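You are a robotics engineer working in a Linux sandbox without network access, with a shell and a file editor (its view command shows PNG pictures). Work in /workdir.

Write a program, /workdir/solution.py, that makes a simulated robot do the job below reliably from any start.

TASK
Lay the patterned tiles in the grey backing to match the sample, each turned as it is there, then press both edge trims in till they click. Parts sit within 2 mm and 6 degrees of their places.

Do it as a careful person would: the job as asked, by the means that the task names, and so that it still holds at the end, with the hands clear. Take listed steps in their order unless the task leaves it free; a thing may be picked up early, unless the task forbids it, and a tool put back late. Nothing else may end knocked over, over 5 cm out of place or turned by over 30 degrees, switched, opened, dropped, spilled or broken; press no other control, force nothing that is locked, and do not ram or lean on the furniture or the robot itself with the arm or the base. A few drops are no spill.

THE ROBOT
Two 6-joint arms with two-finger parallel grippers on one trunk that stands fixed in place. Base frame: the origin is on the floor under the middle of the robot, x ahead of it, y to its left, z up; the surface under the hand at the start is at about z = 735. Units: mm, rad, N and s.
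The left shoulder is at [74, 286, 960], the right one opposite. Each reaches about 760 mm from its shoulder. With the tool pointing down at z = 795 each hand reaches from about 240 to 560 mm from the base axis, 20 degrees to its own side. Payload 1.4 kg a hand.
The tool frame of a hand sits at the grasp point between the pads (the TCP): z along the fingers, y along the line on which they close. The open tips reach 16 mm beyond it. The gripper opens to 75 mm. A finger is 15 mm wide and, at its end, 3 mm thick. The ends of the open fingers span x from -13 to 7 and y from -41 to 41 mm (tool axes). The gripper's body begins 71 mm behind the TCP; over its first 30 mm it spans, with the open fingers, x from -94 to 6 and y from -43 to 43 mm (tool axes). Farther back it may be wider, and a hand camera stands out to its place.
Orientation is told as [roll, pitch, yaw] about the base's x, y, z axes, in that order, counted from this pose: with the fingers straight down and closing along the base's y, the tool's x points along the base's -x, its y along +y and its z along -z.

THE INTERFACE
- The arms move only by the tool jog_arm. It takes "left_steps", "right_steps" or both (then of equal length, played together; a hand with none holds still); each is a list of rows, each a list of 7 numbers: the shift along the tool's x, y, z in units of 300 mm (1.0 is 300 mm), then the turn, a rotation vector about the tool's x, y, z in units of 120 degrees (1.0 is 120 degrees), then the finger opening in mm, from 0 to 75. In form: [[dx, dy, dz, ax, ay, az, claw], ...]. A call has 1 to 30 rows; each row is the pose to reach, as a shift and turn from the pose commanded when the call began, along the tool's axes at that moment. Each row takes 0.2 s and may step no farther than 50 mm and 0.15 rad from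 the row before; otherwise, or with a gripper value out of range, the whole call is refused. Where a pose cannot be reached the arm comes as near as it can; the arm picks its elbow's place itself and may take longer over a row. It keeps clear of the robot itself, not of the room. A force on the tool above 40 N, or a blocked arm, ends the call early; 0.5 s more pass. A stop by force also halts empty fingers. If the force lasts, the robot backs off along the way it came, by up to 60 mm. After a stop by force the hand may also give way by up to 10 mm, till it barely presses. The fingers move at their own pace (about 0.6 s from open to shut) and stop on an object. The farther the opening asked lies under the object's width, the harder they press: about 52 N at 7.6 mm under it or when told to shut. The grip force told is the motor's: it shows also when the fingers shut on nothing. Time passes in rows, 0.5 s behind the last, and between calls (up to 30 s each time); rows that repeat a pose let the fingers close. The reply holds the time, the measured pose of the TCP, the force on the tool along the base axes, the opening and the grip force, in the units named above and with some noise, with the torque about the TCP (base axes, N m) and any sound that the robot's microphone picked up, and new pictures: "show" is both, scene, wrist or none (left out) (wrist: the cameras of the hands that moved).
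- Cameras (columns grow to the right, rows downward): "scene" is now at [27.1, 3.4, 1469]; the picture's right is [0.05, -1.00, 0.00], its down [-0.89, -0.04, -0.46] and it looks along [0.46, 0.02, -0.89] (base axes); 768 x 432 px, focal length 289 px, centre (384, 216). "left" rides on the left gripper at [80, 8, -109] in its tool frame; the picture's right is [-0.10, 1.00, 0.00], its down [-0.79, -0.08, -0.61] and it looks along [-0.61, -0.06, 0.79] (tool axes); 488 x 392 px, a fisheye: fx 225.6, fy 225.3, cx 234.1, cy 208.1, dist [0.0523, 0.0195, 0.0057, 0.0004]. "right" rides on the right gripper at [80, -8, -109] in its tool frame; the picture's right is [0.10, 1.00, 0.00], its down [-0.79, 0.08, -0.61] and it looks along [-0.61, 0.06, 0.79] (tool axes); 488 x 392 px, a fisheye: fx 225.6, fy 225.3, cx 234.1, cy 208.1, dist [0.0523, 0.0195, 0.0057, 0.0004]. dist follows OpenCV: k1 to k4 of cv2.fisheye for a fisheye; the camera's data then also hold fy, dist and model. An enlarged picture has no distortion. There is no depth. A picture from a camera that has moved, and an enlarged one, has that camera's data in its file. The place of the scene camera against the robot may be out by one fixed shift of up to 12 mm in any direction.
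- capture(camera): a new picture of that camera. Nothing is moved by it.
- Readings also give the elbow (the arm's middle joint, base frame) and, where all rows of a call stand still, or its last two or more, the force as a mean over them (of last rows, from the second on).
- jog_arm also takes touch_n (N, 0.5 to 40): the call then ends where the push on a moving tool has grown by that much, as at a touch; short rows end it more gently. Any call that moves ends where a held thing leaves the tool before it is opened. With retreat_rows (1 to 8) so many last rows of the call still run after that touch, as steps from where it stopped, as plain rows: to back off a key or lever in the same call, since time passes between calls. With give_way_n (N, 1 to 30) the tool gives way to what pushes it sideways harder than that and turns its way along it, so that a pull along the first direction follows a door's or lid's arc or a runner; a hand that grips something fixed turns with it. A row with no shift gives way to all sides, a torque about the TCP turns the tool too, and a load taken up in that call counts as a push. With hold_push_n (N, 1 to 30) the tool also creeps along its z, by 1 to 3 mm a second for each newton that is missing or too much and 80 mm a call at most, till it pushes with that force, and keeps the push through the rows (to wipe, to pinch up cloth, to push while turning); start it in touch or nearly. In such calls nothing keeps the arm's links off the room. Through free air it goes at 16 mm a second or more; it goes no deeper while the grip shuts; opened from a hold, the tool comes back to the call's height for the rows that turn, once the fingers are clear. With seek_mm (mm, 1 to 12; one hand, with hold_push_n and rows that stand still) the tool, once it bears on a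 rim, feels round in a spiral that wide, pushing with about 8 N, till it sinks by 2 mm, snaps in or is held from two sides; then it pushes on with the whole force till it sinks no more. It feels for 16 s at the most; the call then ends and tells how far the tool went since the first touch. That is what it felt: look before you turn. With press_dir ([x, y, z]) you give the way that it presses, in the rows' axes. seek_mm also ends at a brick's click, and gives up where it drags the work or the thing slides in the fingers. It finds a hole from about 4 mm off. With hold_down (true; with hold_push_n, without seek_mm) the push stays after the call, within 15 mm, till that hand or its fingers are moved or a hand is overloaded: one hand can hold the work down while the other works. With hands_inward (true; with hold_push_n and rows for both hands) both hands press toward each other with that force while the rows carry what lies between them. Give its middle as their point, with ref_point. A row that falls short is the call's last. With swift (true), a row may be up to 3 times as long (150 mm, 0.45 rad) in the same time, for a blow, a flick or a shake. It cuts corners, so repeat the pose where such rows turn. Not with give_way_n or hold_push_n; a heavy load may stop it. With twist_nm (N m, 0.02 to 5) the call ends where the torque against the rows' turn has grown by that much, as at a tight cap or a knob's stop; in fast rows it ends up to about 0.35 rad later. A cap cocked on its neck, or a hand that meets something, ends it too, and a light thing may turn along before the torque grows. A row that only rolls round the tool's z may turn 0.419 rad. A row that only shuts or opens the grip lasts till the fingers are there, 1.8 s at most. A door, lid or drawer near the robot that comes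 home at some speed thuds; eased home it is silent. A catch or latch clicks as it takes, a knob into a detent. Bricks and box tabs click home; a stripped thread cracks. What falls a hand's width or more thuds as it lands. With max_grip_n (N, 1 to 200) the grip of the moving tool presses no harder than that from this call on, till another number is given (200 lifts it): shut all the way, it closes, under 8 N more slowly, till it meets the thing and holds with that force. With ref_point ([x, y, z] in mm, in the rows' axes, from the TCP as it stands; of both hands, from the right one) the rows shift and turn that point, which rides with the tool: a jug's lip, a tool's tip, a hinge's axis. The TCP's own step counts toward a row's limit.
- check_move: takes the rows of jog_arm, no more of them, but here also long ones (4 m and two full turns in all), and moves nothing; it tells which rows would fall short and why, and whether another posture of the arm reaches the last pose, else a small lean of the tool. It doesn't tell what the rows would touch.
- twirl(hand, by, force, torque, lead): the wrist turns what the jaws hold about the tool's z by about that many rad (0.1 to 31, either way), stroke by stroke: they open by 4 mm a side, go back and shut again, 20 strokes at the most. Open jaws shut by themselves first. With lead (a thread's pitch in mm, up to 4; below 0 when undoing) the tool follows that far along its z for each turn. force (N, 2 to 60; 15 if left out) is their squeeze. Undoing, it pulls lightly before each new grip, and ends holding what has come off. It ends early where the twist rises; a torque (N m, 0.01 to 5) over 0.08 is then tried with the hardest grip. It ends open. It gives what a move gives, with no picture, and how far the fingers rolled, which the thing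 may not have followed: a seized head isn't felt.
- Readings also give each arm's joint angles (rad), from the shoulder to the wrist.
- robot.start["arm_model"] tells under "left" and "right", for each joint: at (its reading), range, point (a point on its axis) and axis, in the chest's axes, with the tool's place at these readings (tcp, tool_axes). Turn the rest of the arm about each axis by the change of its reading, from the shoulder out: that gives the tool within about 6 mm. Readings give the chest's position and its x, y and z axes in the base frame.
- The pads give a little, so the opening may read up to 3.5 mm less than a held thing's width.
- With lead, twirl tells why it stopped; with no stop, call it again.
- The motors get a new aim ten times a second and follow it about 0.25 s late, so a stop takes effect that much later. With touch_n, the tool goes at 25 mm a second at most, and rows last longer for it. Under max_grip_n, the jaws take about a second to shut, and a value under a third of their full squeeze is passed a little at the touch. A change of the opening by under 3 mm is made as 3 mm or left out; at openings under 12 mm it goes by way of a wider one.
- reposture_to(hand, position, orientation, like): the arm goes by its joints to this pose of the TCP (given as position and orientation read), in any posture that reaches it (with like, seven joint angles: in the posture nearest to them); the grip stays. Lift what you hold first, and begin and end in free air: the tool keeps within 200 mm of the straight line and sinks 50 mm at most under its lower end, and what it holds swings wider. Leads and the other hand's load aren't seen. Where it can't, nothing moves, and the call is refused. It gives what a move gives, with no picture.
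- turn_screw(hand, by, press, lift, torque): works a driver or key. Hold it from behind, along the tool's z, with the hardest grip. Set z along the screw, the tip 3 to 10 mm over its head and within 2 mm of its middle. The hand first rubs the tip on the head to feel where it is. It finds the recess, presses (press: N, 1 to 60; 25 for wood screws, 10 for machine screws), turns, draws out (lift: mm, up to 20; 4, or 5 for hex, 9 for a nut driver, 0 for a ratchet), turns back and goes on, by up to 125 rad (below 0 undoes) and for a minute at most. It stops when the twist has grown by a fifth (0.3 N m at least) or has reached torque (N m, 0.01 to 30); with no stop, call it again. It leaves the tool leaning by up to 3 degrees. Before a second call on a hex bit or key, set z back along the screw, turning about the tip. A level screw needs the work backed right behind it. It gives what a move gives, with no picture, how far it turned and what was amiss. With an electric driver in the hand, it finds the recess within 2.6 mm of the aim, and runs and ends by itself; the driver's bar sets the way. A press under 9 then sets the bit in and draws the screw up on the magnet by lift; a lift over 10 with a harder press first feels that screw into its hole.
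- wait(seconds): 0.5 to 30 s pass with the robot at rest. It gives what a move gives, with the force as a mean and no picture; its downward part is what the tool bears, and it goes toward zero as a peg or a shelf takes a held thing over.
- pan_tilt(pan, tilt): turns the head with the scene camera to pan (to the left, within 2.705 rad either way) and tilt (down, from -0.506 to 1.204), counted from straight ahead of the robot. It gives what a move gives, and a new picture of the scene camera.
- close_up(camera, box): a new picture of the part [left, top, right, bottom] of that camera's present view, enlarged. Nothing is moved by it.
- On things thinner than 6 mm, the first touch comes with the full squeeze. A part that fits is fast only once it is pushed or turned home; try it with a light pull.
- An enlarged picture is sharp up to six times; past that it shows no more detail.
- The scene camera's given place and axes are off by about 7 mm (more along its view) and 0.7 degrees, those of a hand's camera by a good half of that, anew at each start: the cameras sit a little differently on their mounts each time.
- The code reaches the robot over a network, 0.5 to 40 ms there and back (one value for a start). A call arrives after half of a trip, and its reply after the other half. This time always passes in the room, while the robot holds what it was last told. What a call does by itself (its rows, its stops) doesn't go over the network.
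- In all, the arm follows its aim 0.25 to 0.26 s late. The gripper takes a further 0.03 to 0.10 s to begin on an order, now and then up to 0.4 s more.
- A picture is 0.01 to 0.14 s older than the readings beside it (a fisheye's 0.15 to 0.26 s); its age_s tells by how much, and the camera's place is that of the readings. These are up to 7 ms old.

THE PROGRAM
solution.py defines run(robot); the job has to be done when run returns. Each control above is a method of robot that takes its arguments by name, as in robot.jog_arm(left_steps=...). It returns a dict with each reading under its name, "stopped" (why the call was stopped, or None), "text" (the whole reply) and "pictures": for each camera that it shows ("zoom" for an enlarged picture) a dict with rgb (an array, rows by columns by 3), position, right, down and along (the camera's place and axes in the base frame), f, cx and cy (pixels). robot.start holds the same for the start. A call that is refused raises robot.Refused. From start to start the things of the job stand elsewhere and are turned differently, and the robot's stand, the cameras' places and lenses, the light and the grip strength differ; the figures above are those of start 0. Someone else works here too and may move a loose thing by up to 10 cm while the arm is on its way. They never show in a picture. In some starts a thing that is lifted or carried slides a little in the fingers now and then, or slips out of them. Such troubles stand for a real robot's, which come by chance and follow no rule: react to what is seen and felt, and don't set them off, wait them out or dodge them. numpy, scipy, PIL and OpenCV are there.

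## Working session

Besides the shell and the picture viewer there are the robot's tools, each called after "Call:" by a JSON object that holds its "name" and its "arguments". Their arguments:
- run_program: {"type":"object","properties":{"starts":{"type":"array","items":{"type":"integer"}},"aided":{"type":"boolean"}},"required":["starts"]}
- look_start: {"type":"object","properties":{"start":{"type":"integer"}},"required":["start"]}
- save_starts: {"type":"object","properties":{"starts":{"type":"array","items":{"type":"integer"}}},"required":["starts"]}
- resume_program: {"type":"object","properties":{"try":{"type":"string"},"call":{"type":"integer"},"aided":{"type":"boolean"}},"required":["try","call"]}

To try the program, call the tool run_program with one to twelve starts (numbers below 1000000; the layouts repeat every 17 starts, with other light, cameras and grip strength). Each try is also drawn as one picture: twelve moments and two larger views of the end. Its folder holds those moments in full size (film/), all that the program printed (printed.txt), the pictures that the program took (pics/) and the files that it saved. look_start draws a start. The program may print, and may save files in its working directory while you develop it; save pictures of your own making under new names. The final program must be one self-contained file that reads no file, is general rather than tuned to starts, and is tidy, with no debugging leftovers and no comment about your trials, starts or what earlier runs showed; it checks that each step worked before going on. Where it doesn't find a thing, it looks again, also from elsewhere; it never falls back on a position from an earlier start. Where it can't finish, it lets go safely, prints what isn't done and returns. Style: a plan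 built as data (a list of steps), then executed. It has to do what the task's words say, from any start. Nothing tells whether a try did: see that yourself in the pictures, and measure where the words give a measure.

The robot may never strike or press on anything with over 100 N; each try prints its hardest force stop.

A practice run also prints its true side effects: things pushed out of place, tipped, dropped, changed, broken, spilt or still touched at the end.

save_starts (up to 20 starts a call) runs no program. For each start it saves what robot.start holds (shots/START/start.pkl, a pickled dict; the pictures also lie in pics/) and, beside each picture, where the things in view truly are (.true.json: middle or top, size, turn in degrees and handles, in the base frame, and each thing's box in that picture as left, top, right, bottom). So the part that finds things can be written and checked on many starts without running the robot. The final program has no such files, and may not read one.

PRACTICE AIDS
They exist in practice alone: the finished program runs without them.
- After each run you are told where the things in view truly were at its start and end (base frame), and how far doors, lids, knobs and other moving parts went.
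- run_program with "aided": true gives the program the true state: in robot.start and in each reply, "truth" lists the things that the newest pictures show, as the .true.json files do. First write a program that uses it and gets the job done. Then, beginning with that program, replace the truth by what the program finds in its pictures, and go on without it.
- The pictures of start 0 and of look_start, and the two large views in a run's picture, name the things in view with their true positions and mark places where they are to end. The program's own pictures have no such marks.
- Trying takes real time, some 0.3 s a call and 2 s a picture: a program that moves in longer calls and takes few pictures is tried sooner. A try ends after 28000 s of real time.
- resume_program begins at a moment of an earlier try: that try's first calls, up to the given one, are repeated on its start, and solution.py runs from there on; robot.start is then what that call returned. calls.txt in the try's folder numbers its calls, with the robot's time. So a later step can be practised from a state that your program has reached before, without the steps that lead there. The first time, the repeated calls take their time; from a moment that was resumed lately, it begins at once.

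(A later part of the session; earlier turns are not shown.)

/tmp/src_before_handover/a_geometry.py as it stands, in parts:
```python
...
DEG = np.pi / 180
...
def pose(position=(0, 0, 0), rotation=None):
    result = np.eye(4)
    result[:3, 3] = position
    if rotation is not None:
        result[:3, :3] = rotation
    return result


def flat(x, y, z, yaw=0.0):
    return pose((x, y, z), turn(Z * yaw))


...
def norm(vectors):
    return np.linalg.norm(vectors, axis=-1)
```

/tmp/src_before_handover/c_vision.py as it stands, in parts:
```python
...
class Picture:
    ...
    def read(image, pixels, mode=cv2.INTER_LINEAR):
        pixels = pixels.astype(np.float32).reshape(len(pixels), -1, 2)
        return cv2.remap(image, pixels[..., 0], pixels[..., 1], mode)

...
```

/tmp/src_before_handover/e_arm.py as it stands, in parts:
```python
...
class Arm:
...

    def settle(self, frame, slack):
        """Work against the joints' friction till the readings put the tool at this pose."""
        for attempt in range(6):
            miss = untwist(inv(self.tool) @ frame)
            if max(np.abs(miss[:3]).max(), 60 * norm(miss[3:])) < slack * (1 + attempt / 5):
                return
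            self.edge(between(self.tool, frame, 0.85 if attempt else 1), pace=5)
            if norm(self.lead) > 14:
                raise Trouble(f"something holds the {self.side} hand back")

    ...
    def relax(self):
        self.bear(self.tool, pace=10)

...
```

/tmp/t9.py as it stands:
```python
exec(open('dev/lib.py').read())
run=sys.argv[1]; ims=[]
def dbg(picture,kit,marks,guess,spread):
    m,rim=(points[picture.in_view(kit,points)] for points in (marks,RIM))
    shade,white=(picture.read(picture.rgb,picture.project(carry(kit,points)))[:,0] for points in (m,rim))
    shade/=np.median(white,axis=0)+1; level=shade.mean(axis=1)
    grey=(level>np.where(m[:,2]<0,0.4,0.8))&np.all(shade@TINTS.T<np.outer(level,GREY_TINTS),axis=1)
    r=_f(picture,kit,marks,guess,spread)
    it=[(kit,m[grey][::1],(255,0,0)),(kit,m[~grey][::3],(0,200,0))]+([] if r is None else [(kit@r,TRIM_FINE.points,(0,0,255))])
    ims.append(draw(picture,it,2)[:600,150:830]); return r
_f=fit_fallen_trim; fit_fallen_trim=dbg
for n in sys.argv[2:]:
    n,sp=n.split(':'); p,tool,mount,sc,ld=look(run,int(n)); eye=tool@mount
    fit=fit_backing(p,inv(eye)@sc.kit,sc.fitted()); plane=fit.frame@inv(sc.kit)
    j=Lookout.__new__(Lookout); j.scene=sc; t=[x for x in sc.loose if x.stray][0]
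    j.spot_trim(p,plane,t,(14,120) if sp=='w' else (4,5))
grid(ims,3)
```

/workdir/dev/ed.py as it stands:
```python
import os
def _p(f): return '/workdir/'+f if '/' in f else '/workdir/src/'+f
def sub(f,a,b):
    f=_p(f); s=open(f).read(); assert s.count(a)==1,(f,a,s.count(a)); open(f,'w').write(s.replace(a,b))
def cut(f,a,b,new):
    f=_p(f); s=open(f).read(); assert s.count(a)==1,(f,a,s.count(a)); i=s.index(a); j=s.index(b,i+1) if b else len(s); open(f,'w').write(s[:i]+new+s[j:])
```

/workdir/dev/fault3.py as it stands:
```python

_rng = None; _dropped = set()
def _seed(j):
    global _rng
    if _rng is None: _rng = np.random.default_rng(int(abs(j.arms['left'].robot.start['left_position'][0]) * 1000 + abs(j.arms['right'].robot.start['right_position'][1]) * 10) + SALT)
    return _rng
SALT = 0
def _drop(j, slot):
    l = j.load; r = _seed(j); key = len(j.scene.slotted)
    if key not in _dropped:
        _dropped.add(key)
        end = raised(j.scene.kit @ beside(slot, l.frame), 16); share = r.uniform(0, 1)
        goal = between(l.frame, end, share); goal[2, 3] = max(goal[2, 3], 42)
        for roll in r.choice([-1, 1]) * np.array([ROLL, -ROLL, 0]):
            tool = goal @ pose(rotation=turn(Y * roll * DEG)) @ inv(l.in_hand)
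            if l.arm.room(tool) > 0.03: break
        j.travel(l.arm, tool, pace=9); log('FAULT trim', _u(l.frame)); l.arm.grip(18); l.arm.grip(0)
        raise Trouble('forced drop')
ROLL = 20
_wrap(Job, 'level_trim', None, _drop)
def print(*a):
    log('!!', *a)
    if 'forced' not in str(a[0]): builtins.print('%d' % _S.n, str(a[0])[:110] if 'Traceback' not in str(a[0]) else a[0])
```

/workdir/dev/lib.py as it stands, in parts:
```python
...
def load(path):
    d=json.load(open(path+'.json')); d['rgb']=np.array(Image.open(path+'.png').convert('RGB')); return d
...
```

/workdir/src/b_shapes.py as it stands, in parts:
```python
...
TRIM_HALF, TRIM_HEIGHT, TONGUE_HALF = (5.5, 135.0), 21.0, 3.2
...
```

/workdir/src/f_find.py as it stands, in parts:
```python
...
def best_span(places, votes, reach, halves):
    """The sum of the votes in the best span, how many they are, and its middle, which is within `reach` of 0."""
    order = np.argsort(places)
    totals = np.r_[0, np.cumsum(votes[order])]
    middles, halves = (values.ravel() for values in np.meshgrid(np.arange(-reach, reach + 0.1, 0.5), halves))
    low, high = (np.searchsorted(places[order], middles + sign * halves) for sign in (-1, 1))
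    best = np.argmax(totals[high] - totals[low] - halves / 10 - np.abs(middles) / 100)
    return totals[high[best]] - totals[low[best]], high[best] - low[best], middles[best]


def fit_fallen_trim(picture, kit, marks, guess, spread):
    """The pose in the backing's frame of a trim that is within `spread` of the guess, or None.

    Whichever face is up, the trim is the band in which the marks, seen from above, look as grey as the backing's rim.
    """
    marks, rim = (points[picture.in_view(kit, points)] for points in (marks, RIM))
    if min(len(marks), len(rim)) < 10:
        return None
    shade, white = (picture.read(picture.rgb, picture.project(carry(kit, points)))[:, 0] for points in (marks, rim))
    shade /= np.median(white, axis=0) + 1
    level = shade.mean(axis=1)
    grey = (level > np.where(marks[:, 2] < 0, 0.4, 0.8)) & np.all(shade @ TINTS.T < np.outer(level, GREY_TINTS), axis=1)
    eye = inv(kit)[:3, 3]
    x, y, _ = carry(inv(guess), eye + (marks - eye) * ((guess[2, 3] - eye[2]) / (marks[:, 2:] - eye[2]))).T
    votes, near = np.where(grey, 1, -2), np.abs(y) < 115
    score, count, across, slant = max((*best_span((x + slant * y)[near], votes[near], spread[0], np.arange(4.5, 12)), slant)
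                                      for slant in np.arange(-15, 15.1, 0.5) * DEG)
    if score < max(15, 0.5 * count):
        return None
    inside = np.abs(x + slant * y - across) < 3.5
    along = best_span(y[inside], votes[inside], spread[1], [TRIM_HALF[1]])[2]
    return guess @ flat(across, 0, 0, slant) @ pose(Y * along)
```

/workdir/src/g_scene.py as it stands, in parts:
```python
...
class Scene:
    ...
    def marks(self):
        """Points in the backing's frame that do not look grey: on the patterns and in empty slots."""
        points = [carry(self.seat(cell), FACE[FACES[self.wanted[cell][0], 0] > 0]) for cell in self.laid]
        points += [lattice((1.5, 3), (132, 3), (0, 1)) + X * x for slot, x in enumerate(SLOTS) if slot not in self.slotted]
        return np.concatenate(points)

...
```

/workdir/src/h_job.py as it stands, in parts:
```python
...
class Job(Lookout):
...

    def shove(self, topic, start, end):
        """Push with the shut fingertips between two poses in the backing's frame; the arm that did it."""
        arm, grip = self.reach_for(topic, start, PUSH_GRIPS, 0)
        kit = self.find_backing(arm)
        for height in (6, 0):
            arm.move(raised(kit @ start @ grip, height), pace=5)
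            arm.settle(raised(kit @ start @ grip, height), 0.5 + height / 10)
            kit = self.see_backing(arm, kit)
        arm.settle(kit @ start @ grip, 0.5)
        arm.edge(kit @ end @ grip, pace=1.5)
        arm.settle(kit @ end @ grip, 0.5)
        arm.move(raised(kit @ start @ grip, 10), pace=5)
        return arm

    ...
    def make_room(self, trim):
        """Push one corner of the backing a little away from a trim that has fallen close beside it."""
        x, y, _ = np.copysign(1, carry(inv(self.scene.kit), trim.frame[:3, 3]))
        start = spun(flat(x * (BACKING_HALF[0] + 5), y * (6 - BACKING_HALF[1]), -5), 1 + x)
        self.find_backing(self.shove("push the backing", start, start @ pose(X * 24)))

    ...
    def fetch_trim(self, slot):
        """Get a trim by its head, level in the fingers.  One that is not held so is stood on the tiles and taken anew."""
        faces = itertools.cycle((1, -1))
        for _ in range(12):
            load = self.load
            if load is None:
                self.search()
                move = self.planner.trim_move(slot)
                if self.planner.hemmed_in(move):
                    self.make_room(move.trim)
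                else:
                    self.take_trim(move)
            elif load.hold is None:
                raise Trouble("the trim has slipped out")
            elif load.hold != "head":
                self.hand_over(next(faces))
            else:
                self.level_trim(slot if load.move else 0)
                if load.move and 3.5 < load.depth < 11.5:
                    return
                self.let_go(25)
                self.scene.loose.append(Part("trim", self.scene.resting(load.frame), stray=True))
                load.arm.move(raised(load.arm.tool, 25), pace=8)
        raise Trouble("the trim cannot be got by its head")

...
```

View /tmp/m.png

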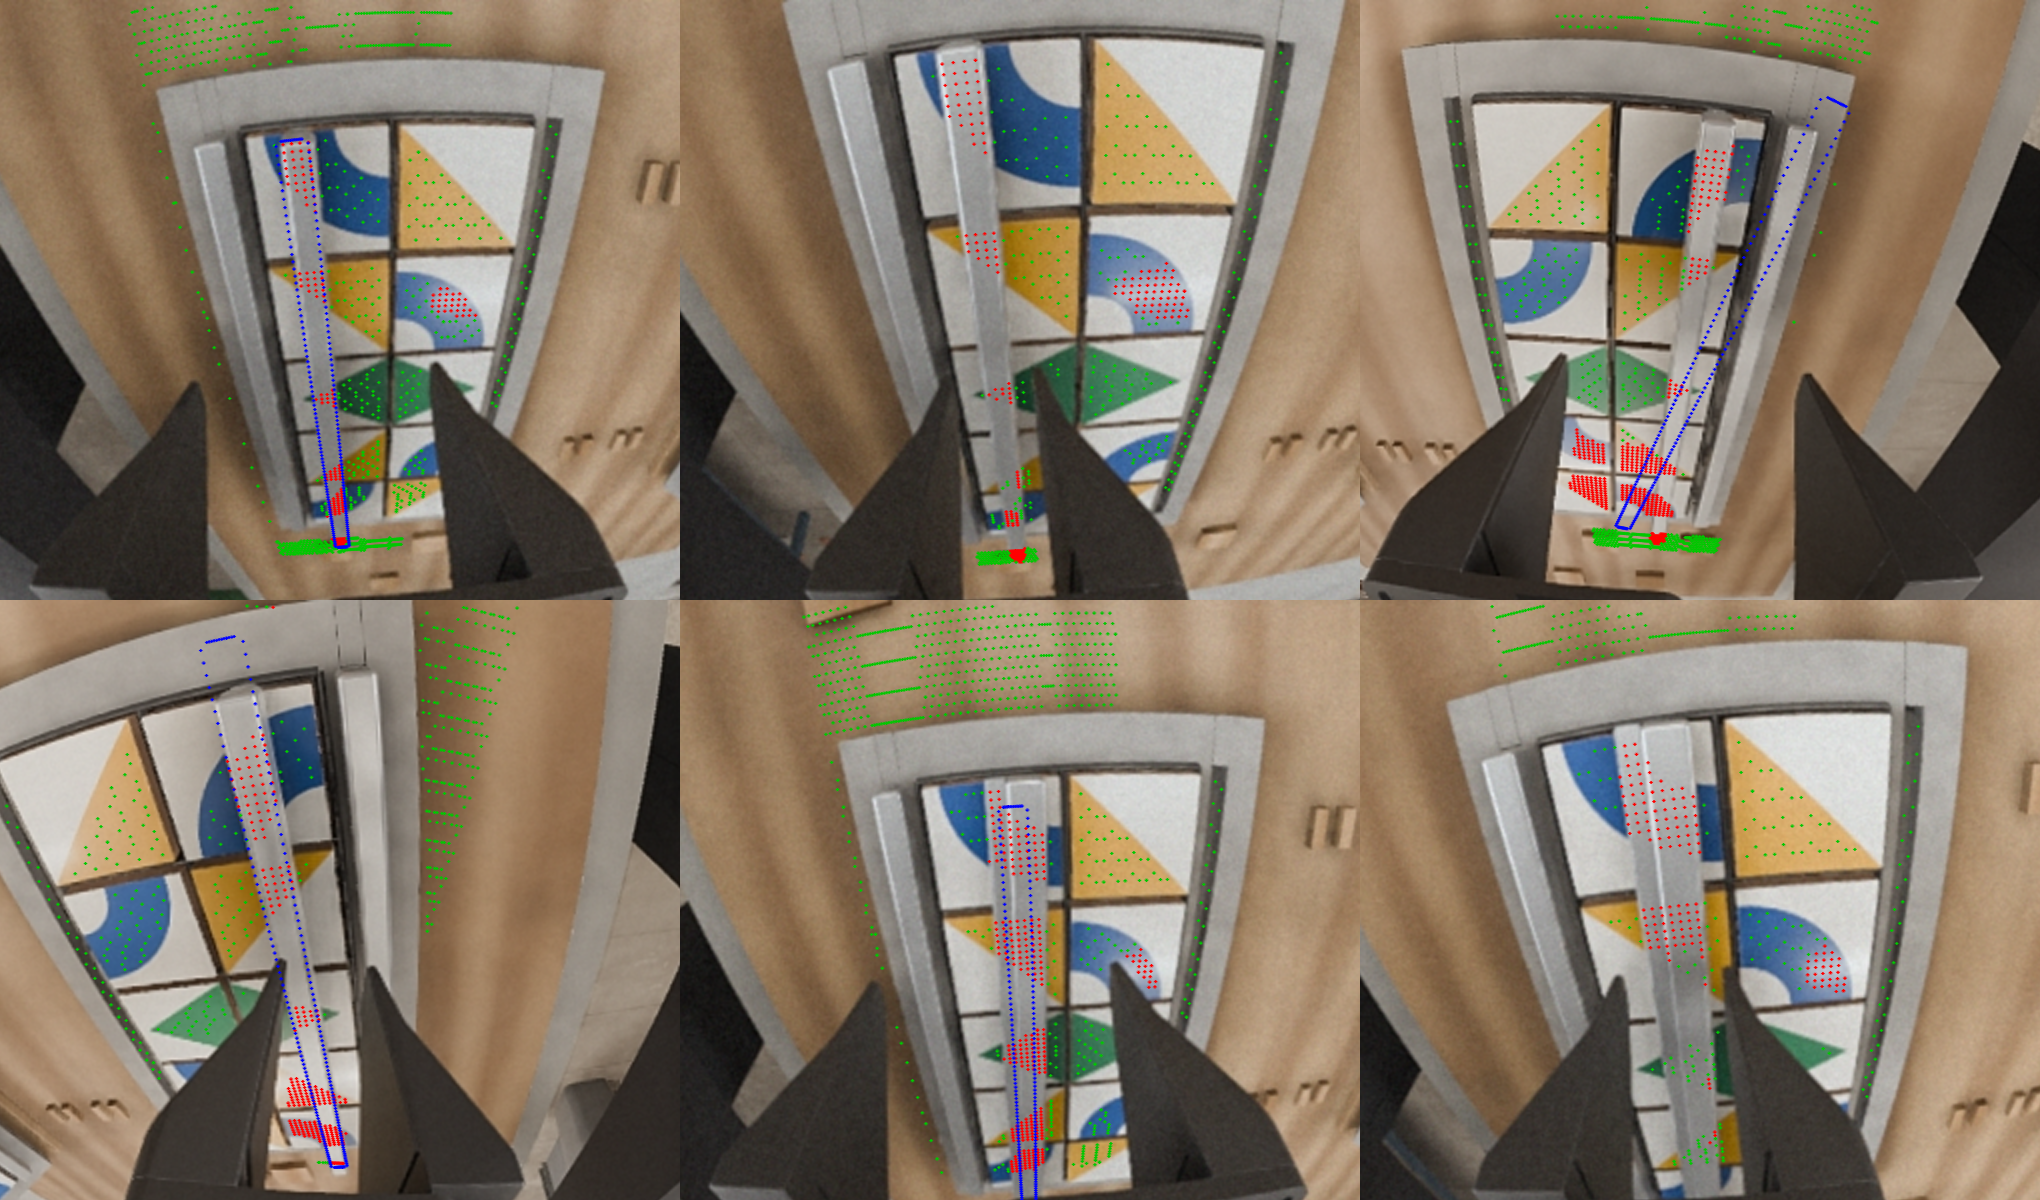

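```bash
cd /workdir; cat > /tmp/e11.py <<'EOF'
exec(open('dev/ed.py').read())
f='f_find.py'; g='g_scene.py'; h='h_job.py'; e='e_arm.py'
sub(f,'np.where(marks[:, 2] < 0, 0.4, 0.8)','np.where(marks[:, 2] == 0, 0.8, 0.4)')
sub(f,'for slant in np.arange(-15, 15.1, 0.5) * DEG)','for slant in np.arange(-spread[0], spread[0] + 1, 2) * DEG / 4)')
sub(e,'''    def settle(self, frame, slack):
        """Work against the joints' friction till the readings put the tool at this pose."""''','''    def settle(self, frame, slack, most_lead=14):
        """Work against friction till the readings put the tool at this pose."""''')
sub(e,'norm(self.lead) > 14','norm(self.lead) > most_lead')
sub(h,'def shove(self, topic, start, end):','def shove(self, topic, start, end, most_lead=14):')
sub(h,'''        arm.settle(kit @ end @ grip, 0.5)
''','''        arm.settle(kit @ end @ grip, most_lead / 28, most_lead)
        arm.relax()
''')
sub(h,'start @ pose(X * 24)))','start @ pose(X * 25), 60))')
sub(h,'3.5 < load.depth < 11.5','3.5 < load.depth < (6.7 if load.part.stray else 11.5)')
EOF
python3 /tmp/e11.py; python3 /tmp/t9.py 024_start59 721:w 725:n 734:w 737:n 749:w 751:n; sed -i "s/Part('trim',lost,True)/Part('trim',lost,True,False)/" /tmp/t6.py; python3 /tmp/t6.py
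```

```text
018 33 None 513 e-11 43,-1,h-1
018 33 [152, -1, 0, 64] 582 e-10 151,9,h-0 | 584 e-83 147,-1,h-0 | 586 e-73 147,-1,h-0
018 34 [-105, -12, 6, 0] 619 e-10 -105,-10,h6
018 34 [104, -26, 0, 90] 685 e-110 99,-26,h-0 | 687 e-180 96,-35,h-0 | 689 e-149 97,-30,h-0
018 39 None 547 e-70 35,3,h-2 | 549 e-139 None | 551 e-106 33,53,h-0
018 39 [102, 1, 0, 90] 625 e-110 96,1,h-0 | 627 e-181 96,6,h-0 | 629 e-149 96,1,h-0
018 41 None 370 e-18 None | 372 e-82 None | 374 e-68 None
018 41 [101, 0, 0, 90] 452 e-98 97,0,h-0 | 454 e-169 95,0,h-0 | 456 e-134 95,4,h0
018 42 None 443 e-19 7,-0,h0
018 42 [152, 0, 0, 64] 507 e-79 147,0,h0 | 509 e-146 145,1,h0 | 511 e-109 147,-0,h0
018 43 None 505 e-15 45,0,h-0
018 43 [106, -2, 0, 180] 578 e-30 106,3,h-0
018 52 [-118, -74, -3, 0] 622 e-13 -118,-75,h-3
018 52 [153, -107, 175, 60] 701 e-77 149,-107,h-4 | 703 e-150 146,-111,h-4 | 705 e-118 147,-109,h-4
018 53 [-100, -45, 0, 0] 603 e-15 -100,-44,h-0 | 605 e-81 -101,-44,h0 | 607 e-70 -101,-44,h-0
018 53 None 681 e-32 86,-5,h-1
020 67 [156, 1, 0, 180] 477 e-16 155,2,h-0
020 68 None 620 e-13 -145,-22,h16
020 68 [158, -57, 0, 117] 683 e-135 154,-57,h-1 | 685 e-211 151,-63,h0 | 687 e-182 152,-56,h-0
020 69 [180, -178, 169, 0] 570 e-82 178,-176,h-11 | 572 e-167 177,-176,h-11
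020 69 [-132, -112, -4, 90] 675 e-7 -132,-104,h-4 | 677 e-80 -136,-112,h-4 | 679 e-69 -135,-110,h-4
020 73 [113, 2, 0, 104] 488 e-138 107,1,h0 | 490 e-217 103,7,h0 | 492 e-187 105,2,h0
020 75 [124, -3, 0, 0] 540 e-97 124,-2,h0 | 542 e-178 123,-3,h0 | 544 e-144 123,-2,h0
020 66 None 497 e-16 130,3,h0
020 66 None 565 e-29 175,2,h0 | 567 e-108 173,0,h0
0.04020500183105469
```

View /tmp/m.png

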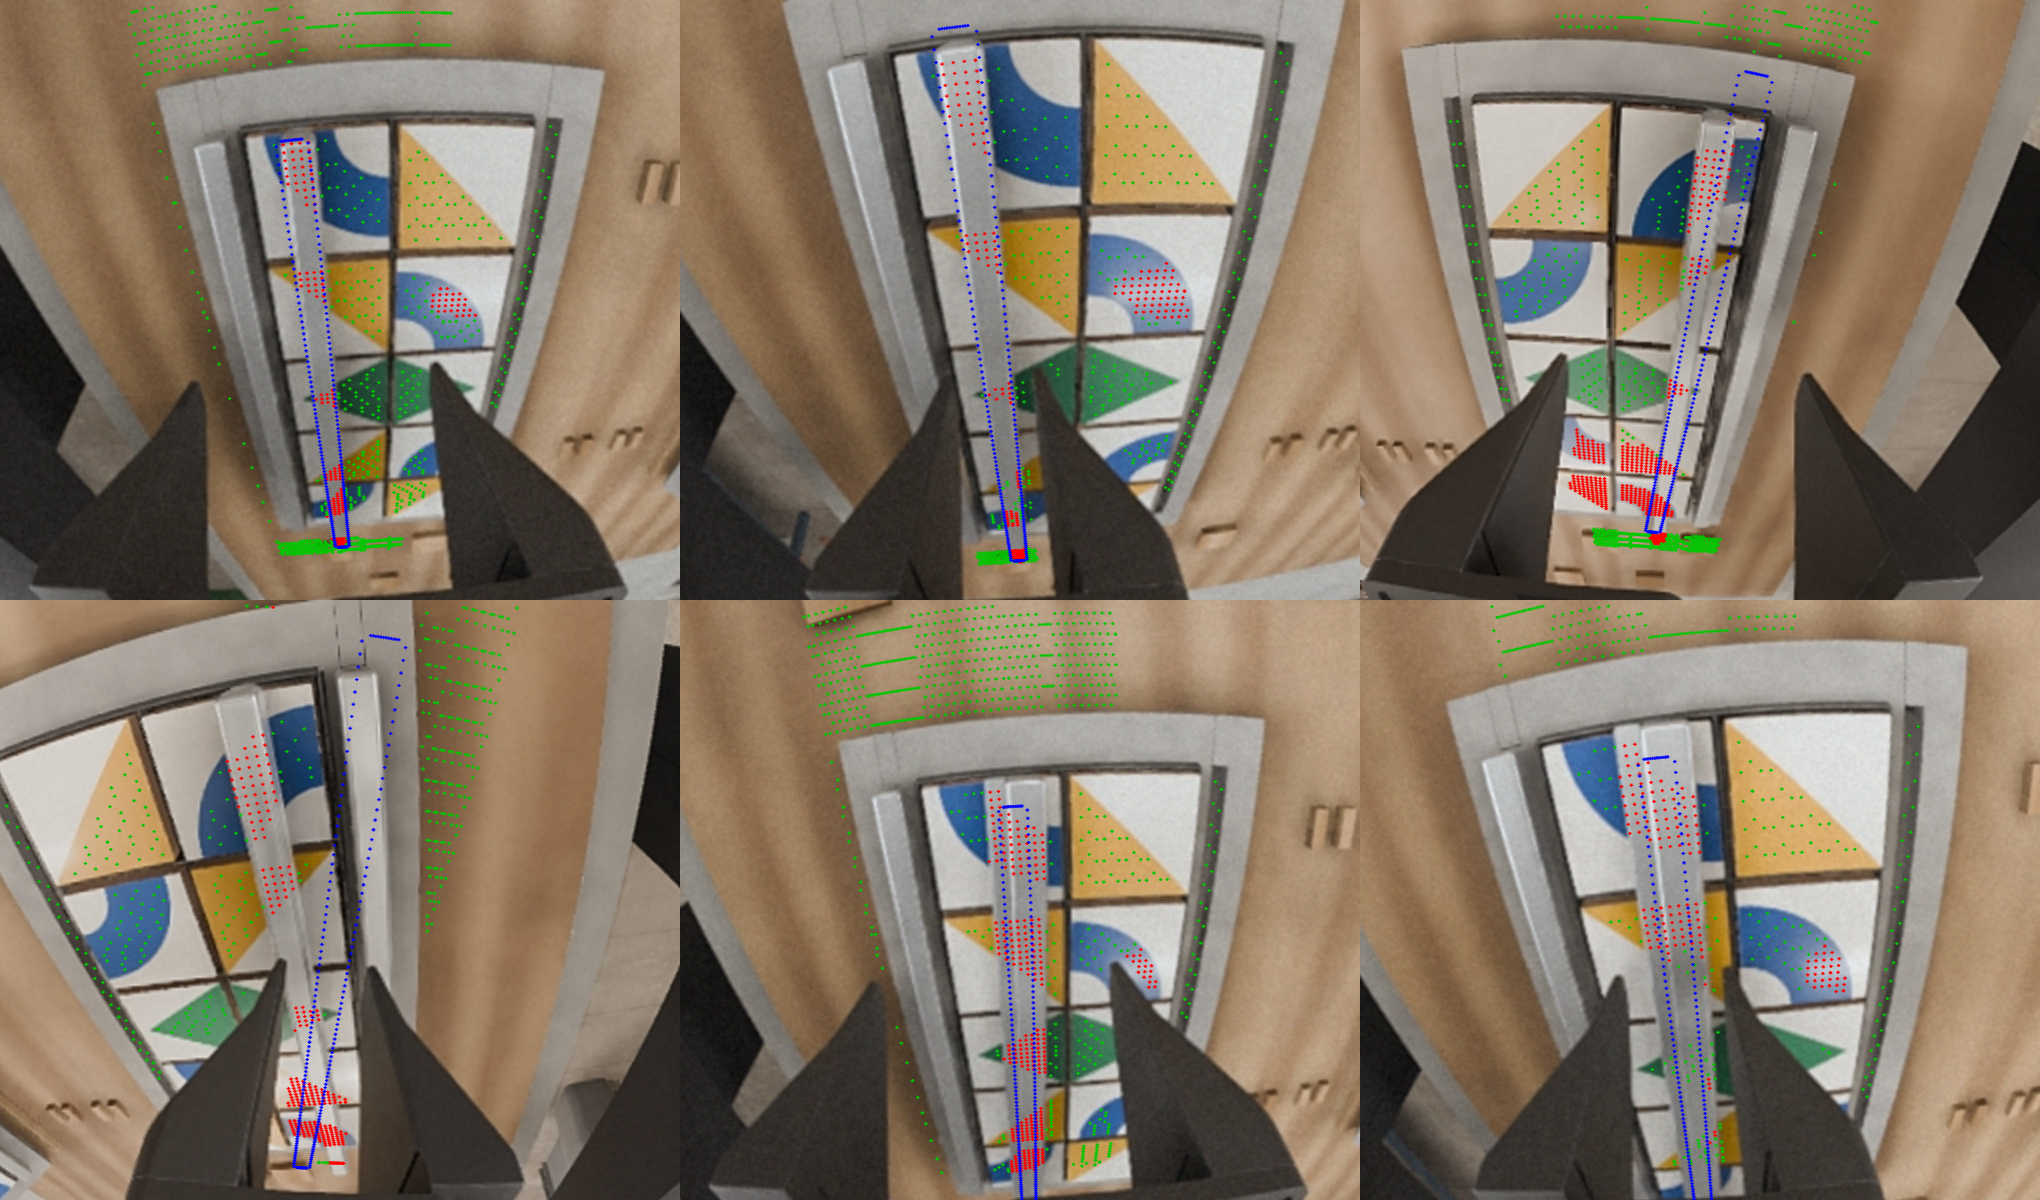

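```bash
cd /workdir; cat > /tmp/e12.py <<'EOF'
exec(open('dev/ed.py').read())
f='f_find.py'
sub(f,'"""The sum of the votes in the best span, how many they are, and its middle, which is within `reach` of 0."""','"""The sum of the votes in the best span, and its middle, which is within `reach` of 0."""')
sub(f,'return totals[high[best]] - totals[low[best]], high[best] - low[best], middles[best]','return totals[high[best]] - totals[low[best]], middles[best]')
sub(f,'''as grey as the backing's rim.
''','''as grey as the backing's rim.
    Grey counts for less where it spreads right across, as glare does.
''')
cut(f,'''    votes, near = np.where(grey, 1, -2)''',None,'''    near = (np.abs(y) < 115) & (np.abs(x) < spread[0] + 40)
    rows = np.unique(np.round(y[near] / 9), return_inverse=True)[1]
    votes = np.where(grey[near], 1 - (np.bincount(rows, grey[near]) / np.bincount(rows))[rows], -1.5)
    _, across, slant = max((*best_span((x + slant * y)[near], votes, spread[0], np.arange(4.5, 12)), slant)
                           for slant in np.arange(-spread[0], spread[0] + 1, 2) * DEG / 4)
    inside = np.abs(x + slant * y - across) < 4.5
    if np.sum(grey & inside & near) < max(15, 0.8 * np.sum(inside & near)):
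        return None
    along = best_span(y[inside], np.where(grey[inside], 1, -2), spread[1], [TRIM_HALF[1]])[1]
    return guess @ flat(across, 0, 0, slant) @ pose(Y * along)
''')
EOF
python3 /tmp/e12.py; python3 /tmp/t9.py 024_start59 721:w 725:n 734:w 669:w 749:w 751:n; python3 /tmp/t6.py
```

```text
018 33 None 513 e-11 43,-1,h-1
018 33 [152, -1, 0, 64] 582 e-10 151,9,h-0 | 584 e-83 147,-1,h-0 | 586 e-73 147,-1,h-0
018 34 [-105, -12, 6, 0] 619 e-10 -105,-10,h6
018 34 [104, -26, 0, 90] 685 e-110 99,-26,h-0 | 687 e-180 96,-31,h-0 | 689 e-149 97,-26,h-0
018 39 None 547 e-70 35,3,h-2 | 549 e-139 19,3,h-12 | 551 e-106 33,53,h-0
018 39 [102, 1, 0, 90] 625 e-110 96,1,h-0 | 627 e-181 96,6,h-0 | 629 e-149 96,1,h-0
018 41 None 370 e-18 None | 372 e-82 None | 374 e-68 None
018 41 [101, 0, 0, 90] 452 e-98 97,0,h-0 | 454 e-169 95,0,h-0 | 456 e-134 95,4,h0
018 42 None 443 e-19 7,-0,h0
018 42 [152, 0, 0, 64] 507 e-79 147,0,h0 | 509 e-146 145,1,h0 | 511 e-109 147,-0,h0
018 43 None 505 e-15 45,63,h-0
018 43 [106, -2, 0, 180] 578 e-30 106,3,h-0
018 52 [-118, -74, -3, 0] 622 e-13 -118,-75,h-3
018 52 [153, -107, 175, 60] 701 e-77 149,-107,h-4 | 703 e-150 146,-107,h-4 | 705 e-118 147,-109,h-4
018 53 [-100, -45, 0, 0] 603 e-15 -100,-44,h-0 | 605 e-81 -101,-44,h0 | 607 e-70 -101,-44,h-0
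018 53 None 681 e-32 86,-5,h-1
020 67 [156, 1, 0, 180] 477 e-16 155,2,h-0
020 68 None 620 e-13 -145,-22,h16
020 68 [158, -57, 0, 117] 683 e-135 154,-57,h-1 | 685 e-211 151,-63,h0 | 687 e-182 152,-56,h-0
020 69 [180, -178, 169, 0] 570 e-82 179,-176,h-11 | 572 e-167 177,-176,h-11
020 69 [-132, -112, -4, 90] 675 e-7 -132,-104,h-4 | 677 e-80 -136,-112,h-4 | 679 e-69 -135,-110,h-4
020 73 [113, 2, 0, 104] 488 e-138 107,1,h0 | 490 e-217 104,7,h0 | 492 e-187 105,2,h0
020 75 [124, -3, 0, 0] 540 e-97 124,-2,h0 | 542 e-178 123,-3,h0 | 544 e-144 123,-2,h0
020 66 None 497 e-16 130,3,h0
020 66 None 565 e-29 175,2,h0 | 567 e-108 173,0,h0
0.03351140022277832
```

View /tmp/m.png

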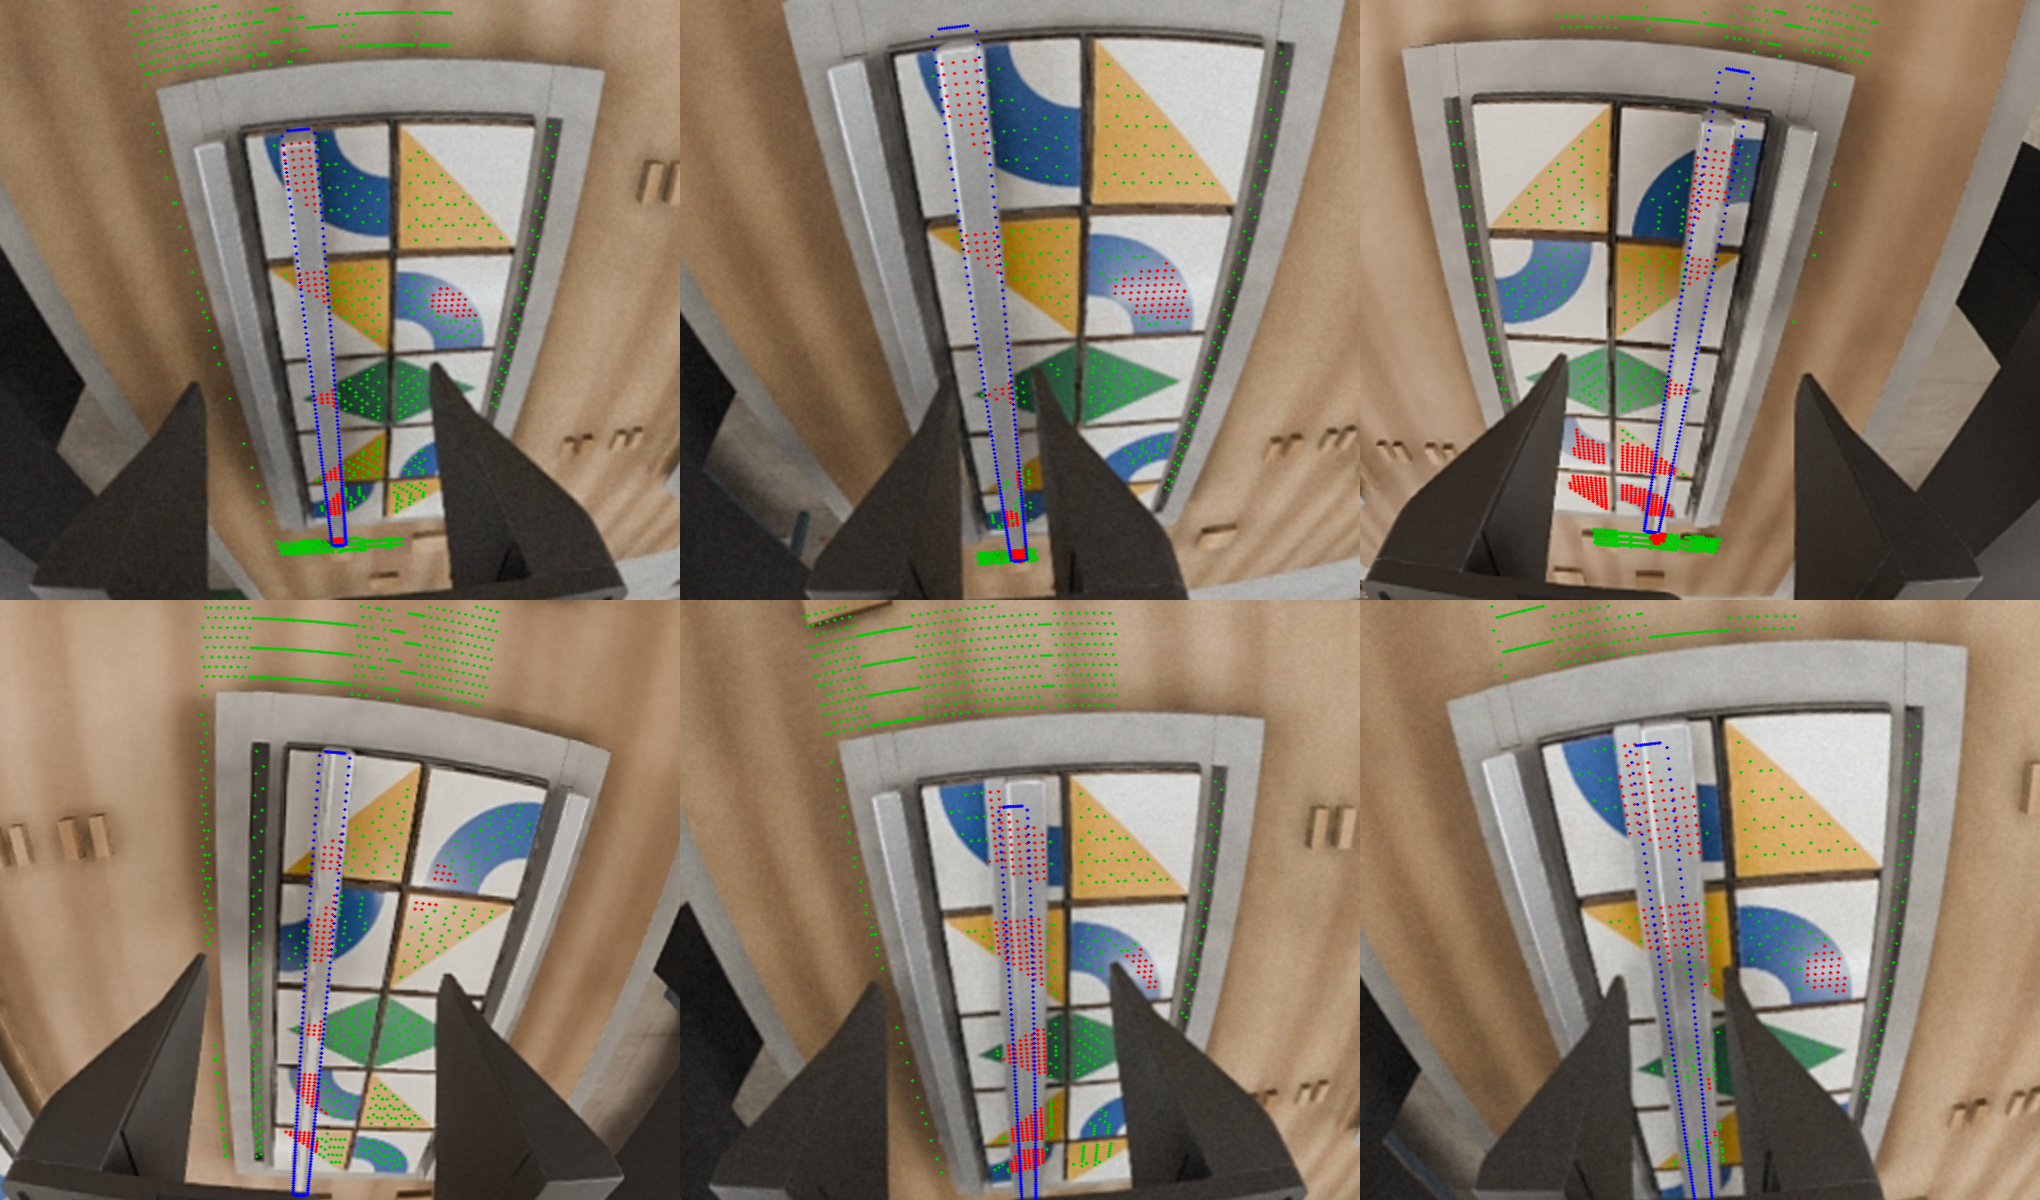

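```bash
cd /workdir; sed -i 's/inside = np.abs(x + slant \* y - across) < 4.5/inside = np.abs(x + slant * y - across) < 3.5/; s/max(15, 0.8 \* np.sum(inside/max(12, 0.8 * np.sum(inside/' src/f_find.py; python3 /tmp/t6.py | sed -n '1p;5p;9p;11p'; sed -i 's/^ROLL = 20/ROLL = 12/' dev/fault3.py; dev/build.sh dev/trace.py dev/fault3.py
```

```text
018 33 None 513 e-11 43,-1,h-1
018 39 None 547 e-70 35,3,h-2 | 549 e-139 19,3,h-12 | 551 e-106 33,53,h-0
018 42 None 443 e-19 7,-0,h0
018 43 None 505 e-15 45,0,h-0
2153 solution.py
```

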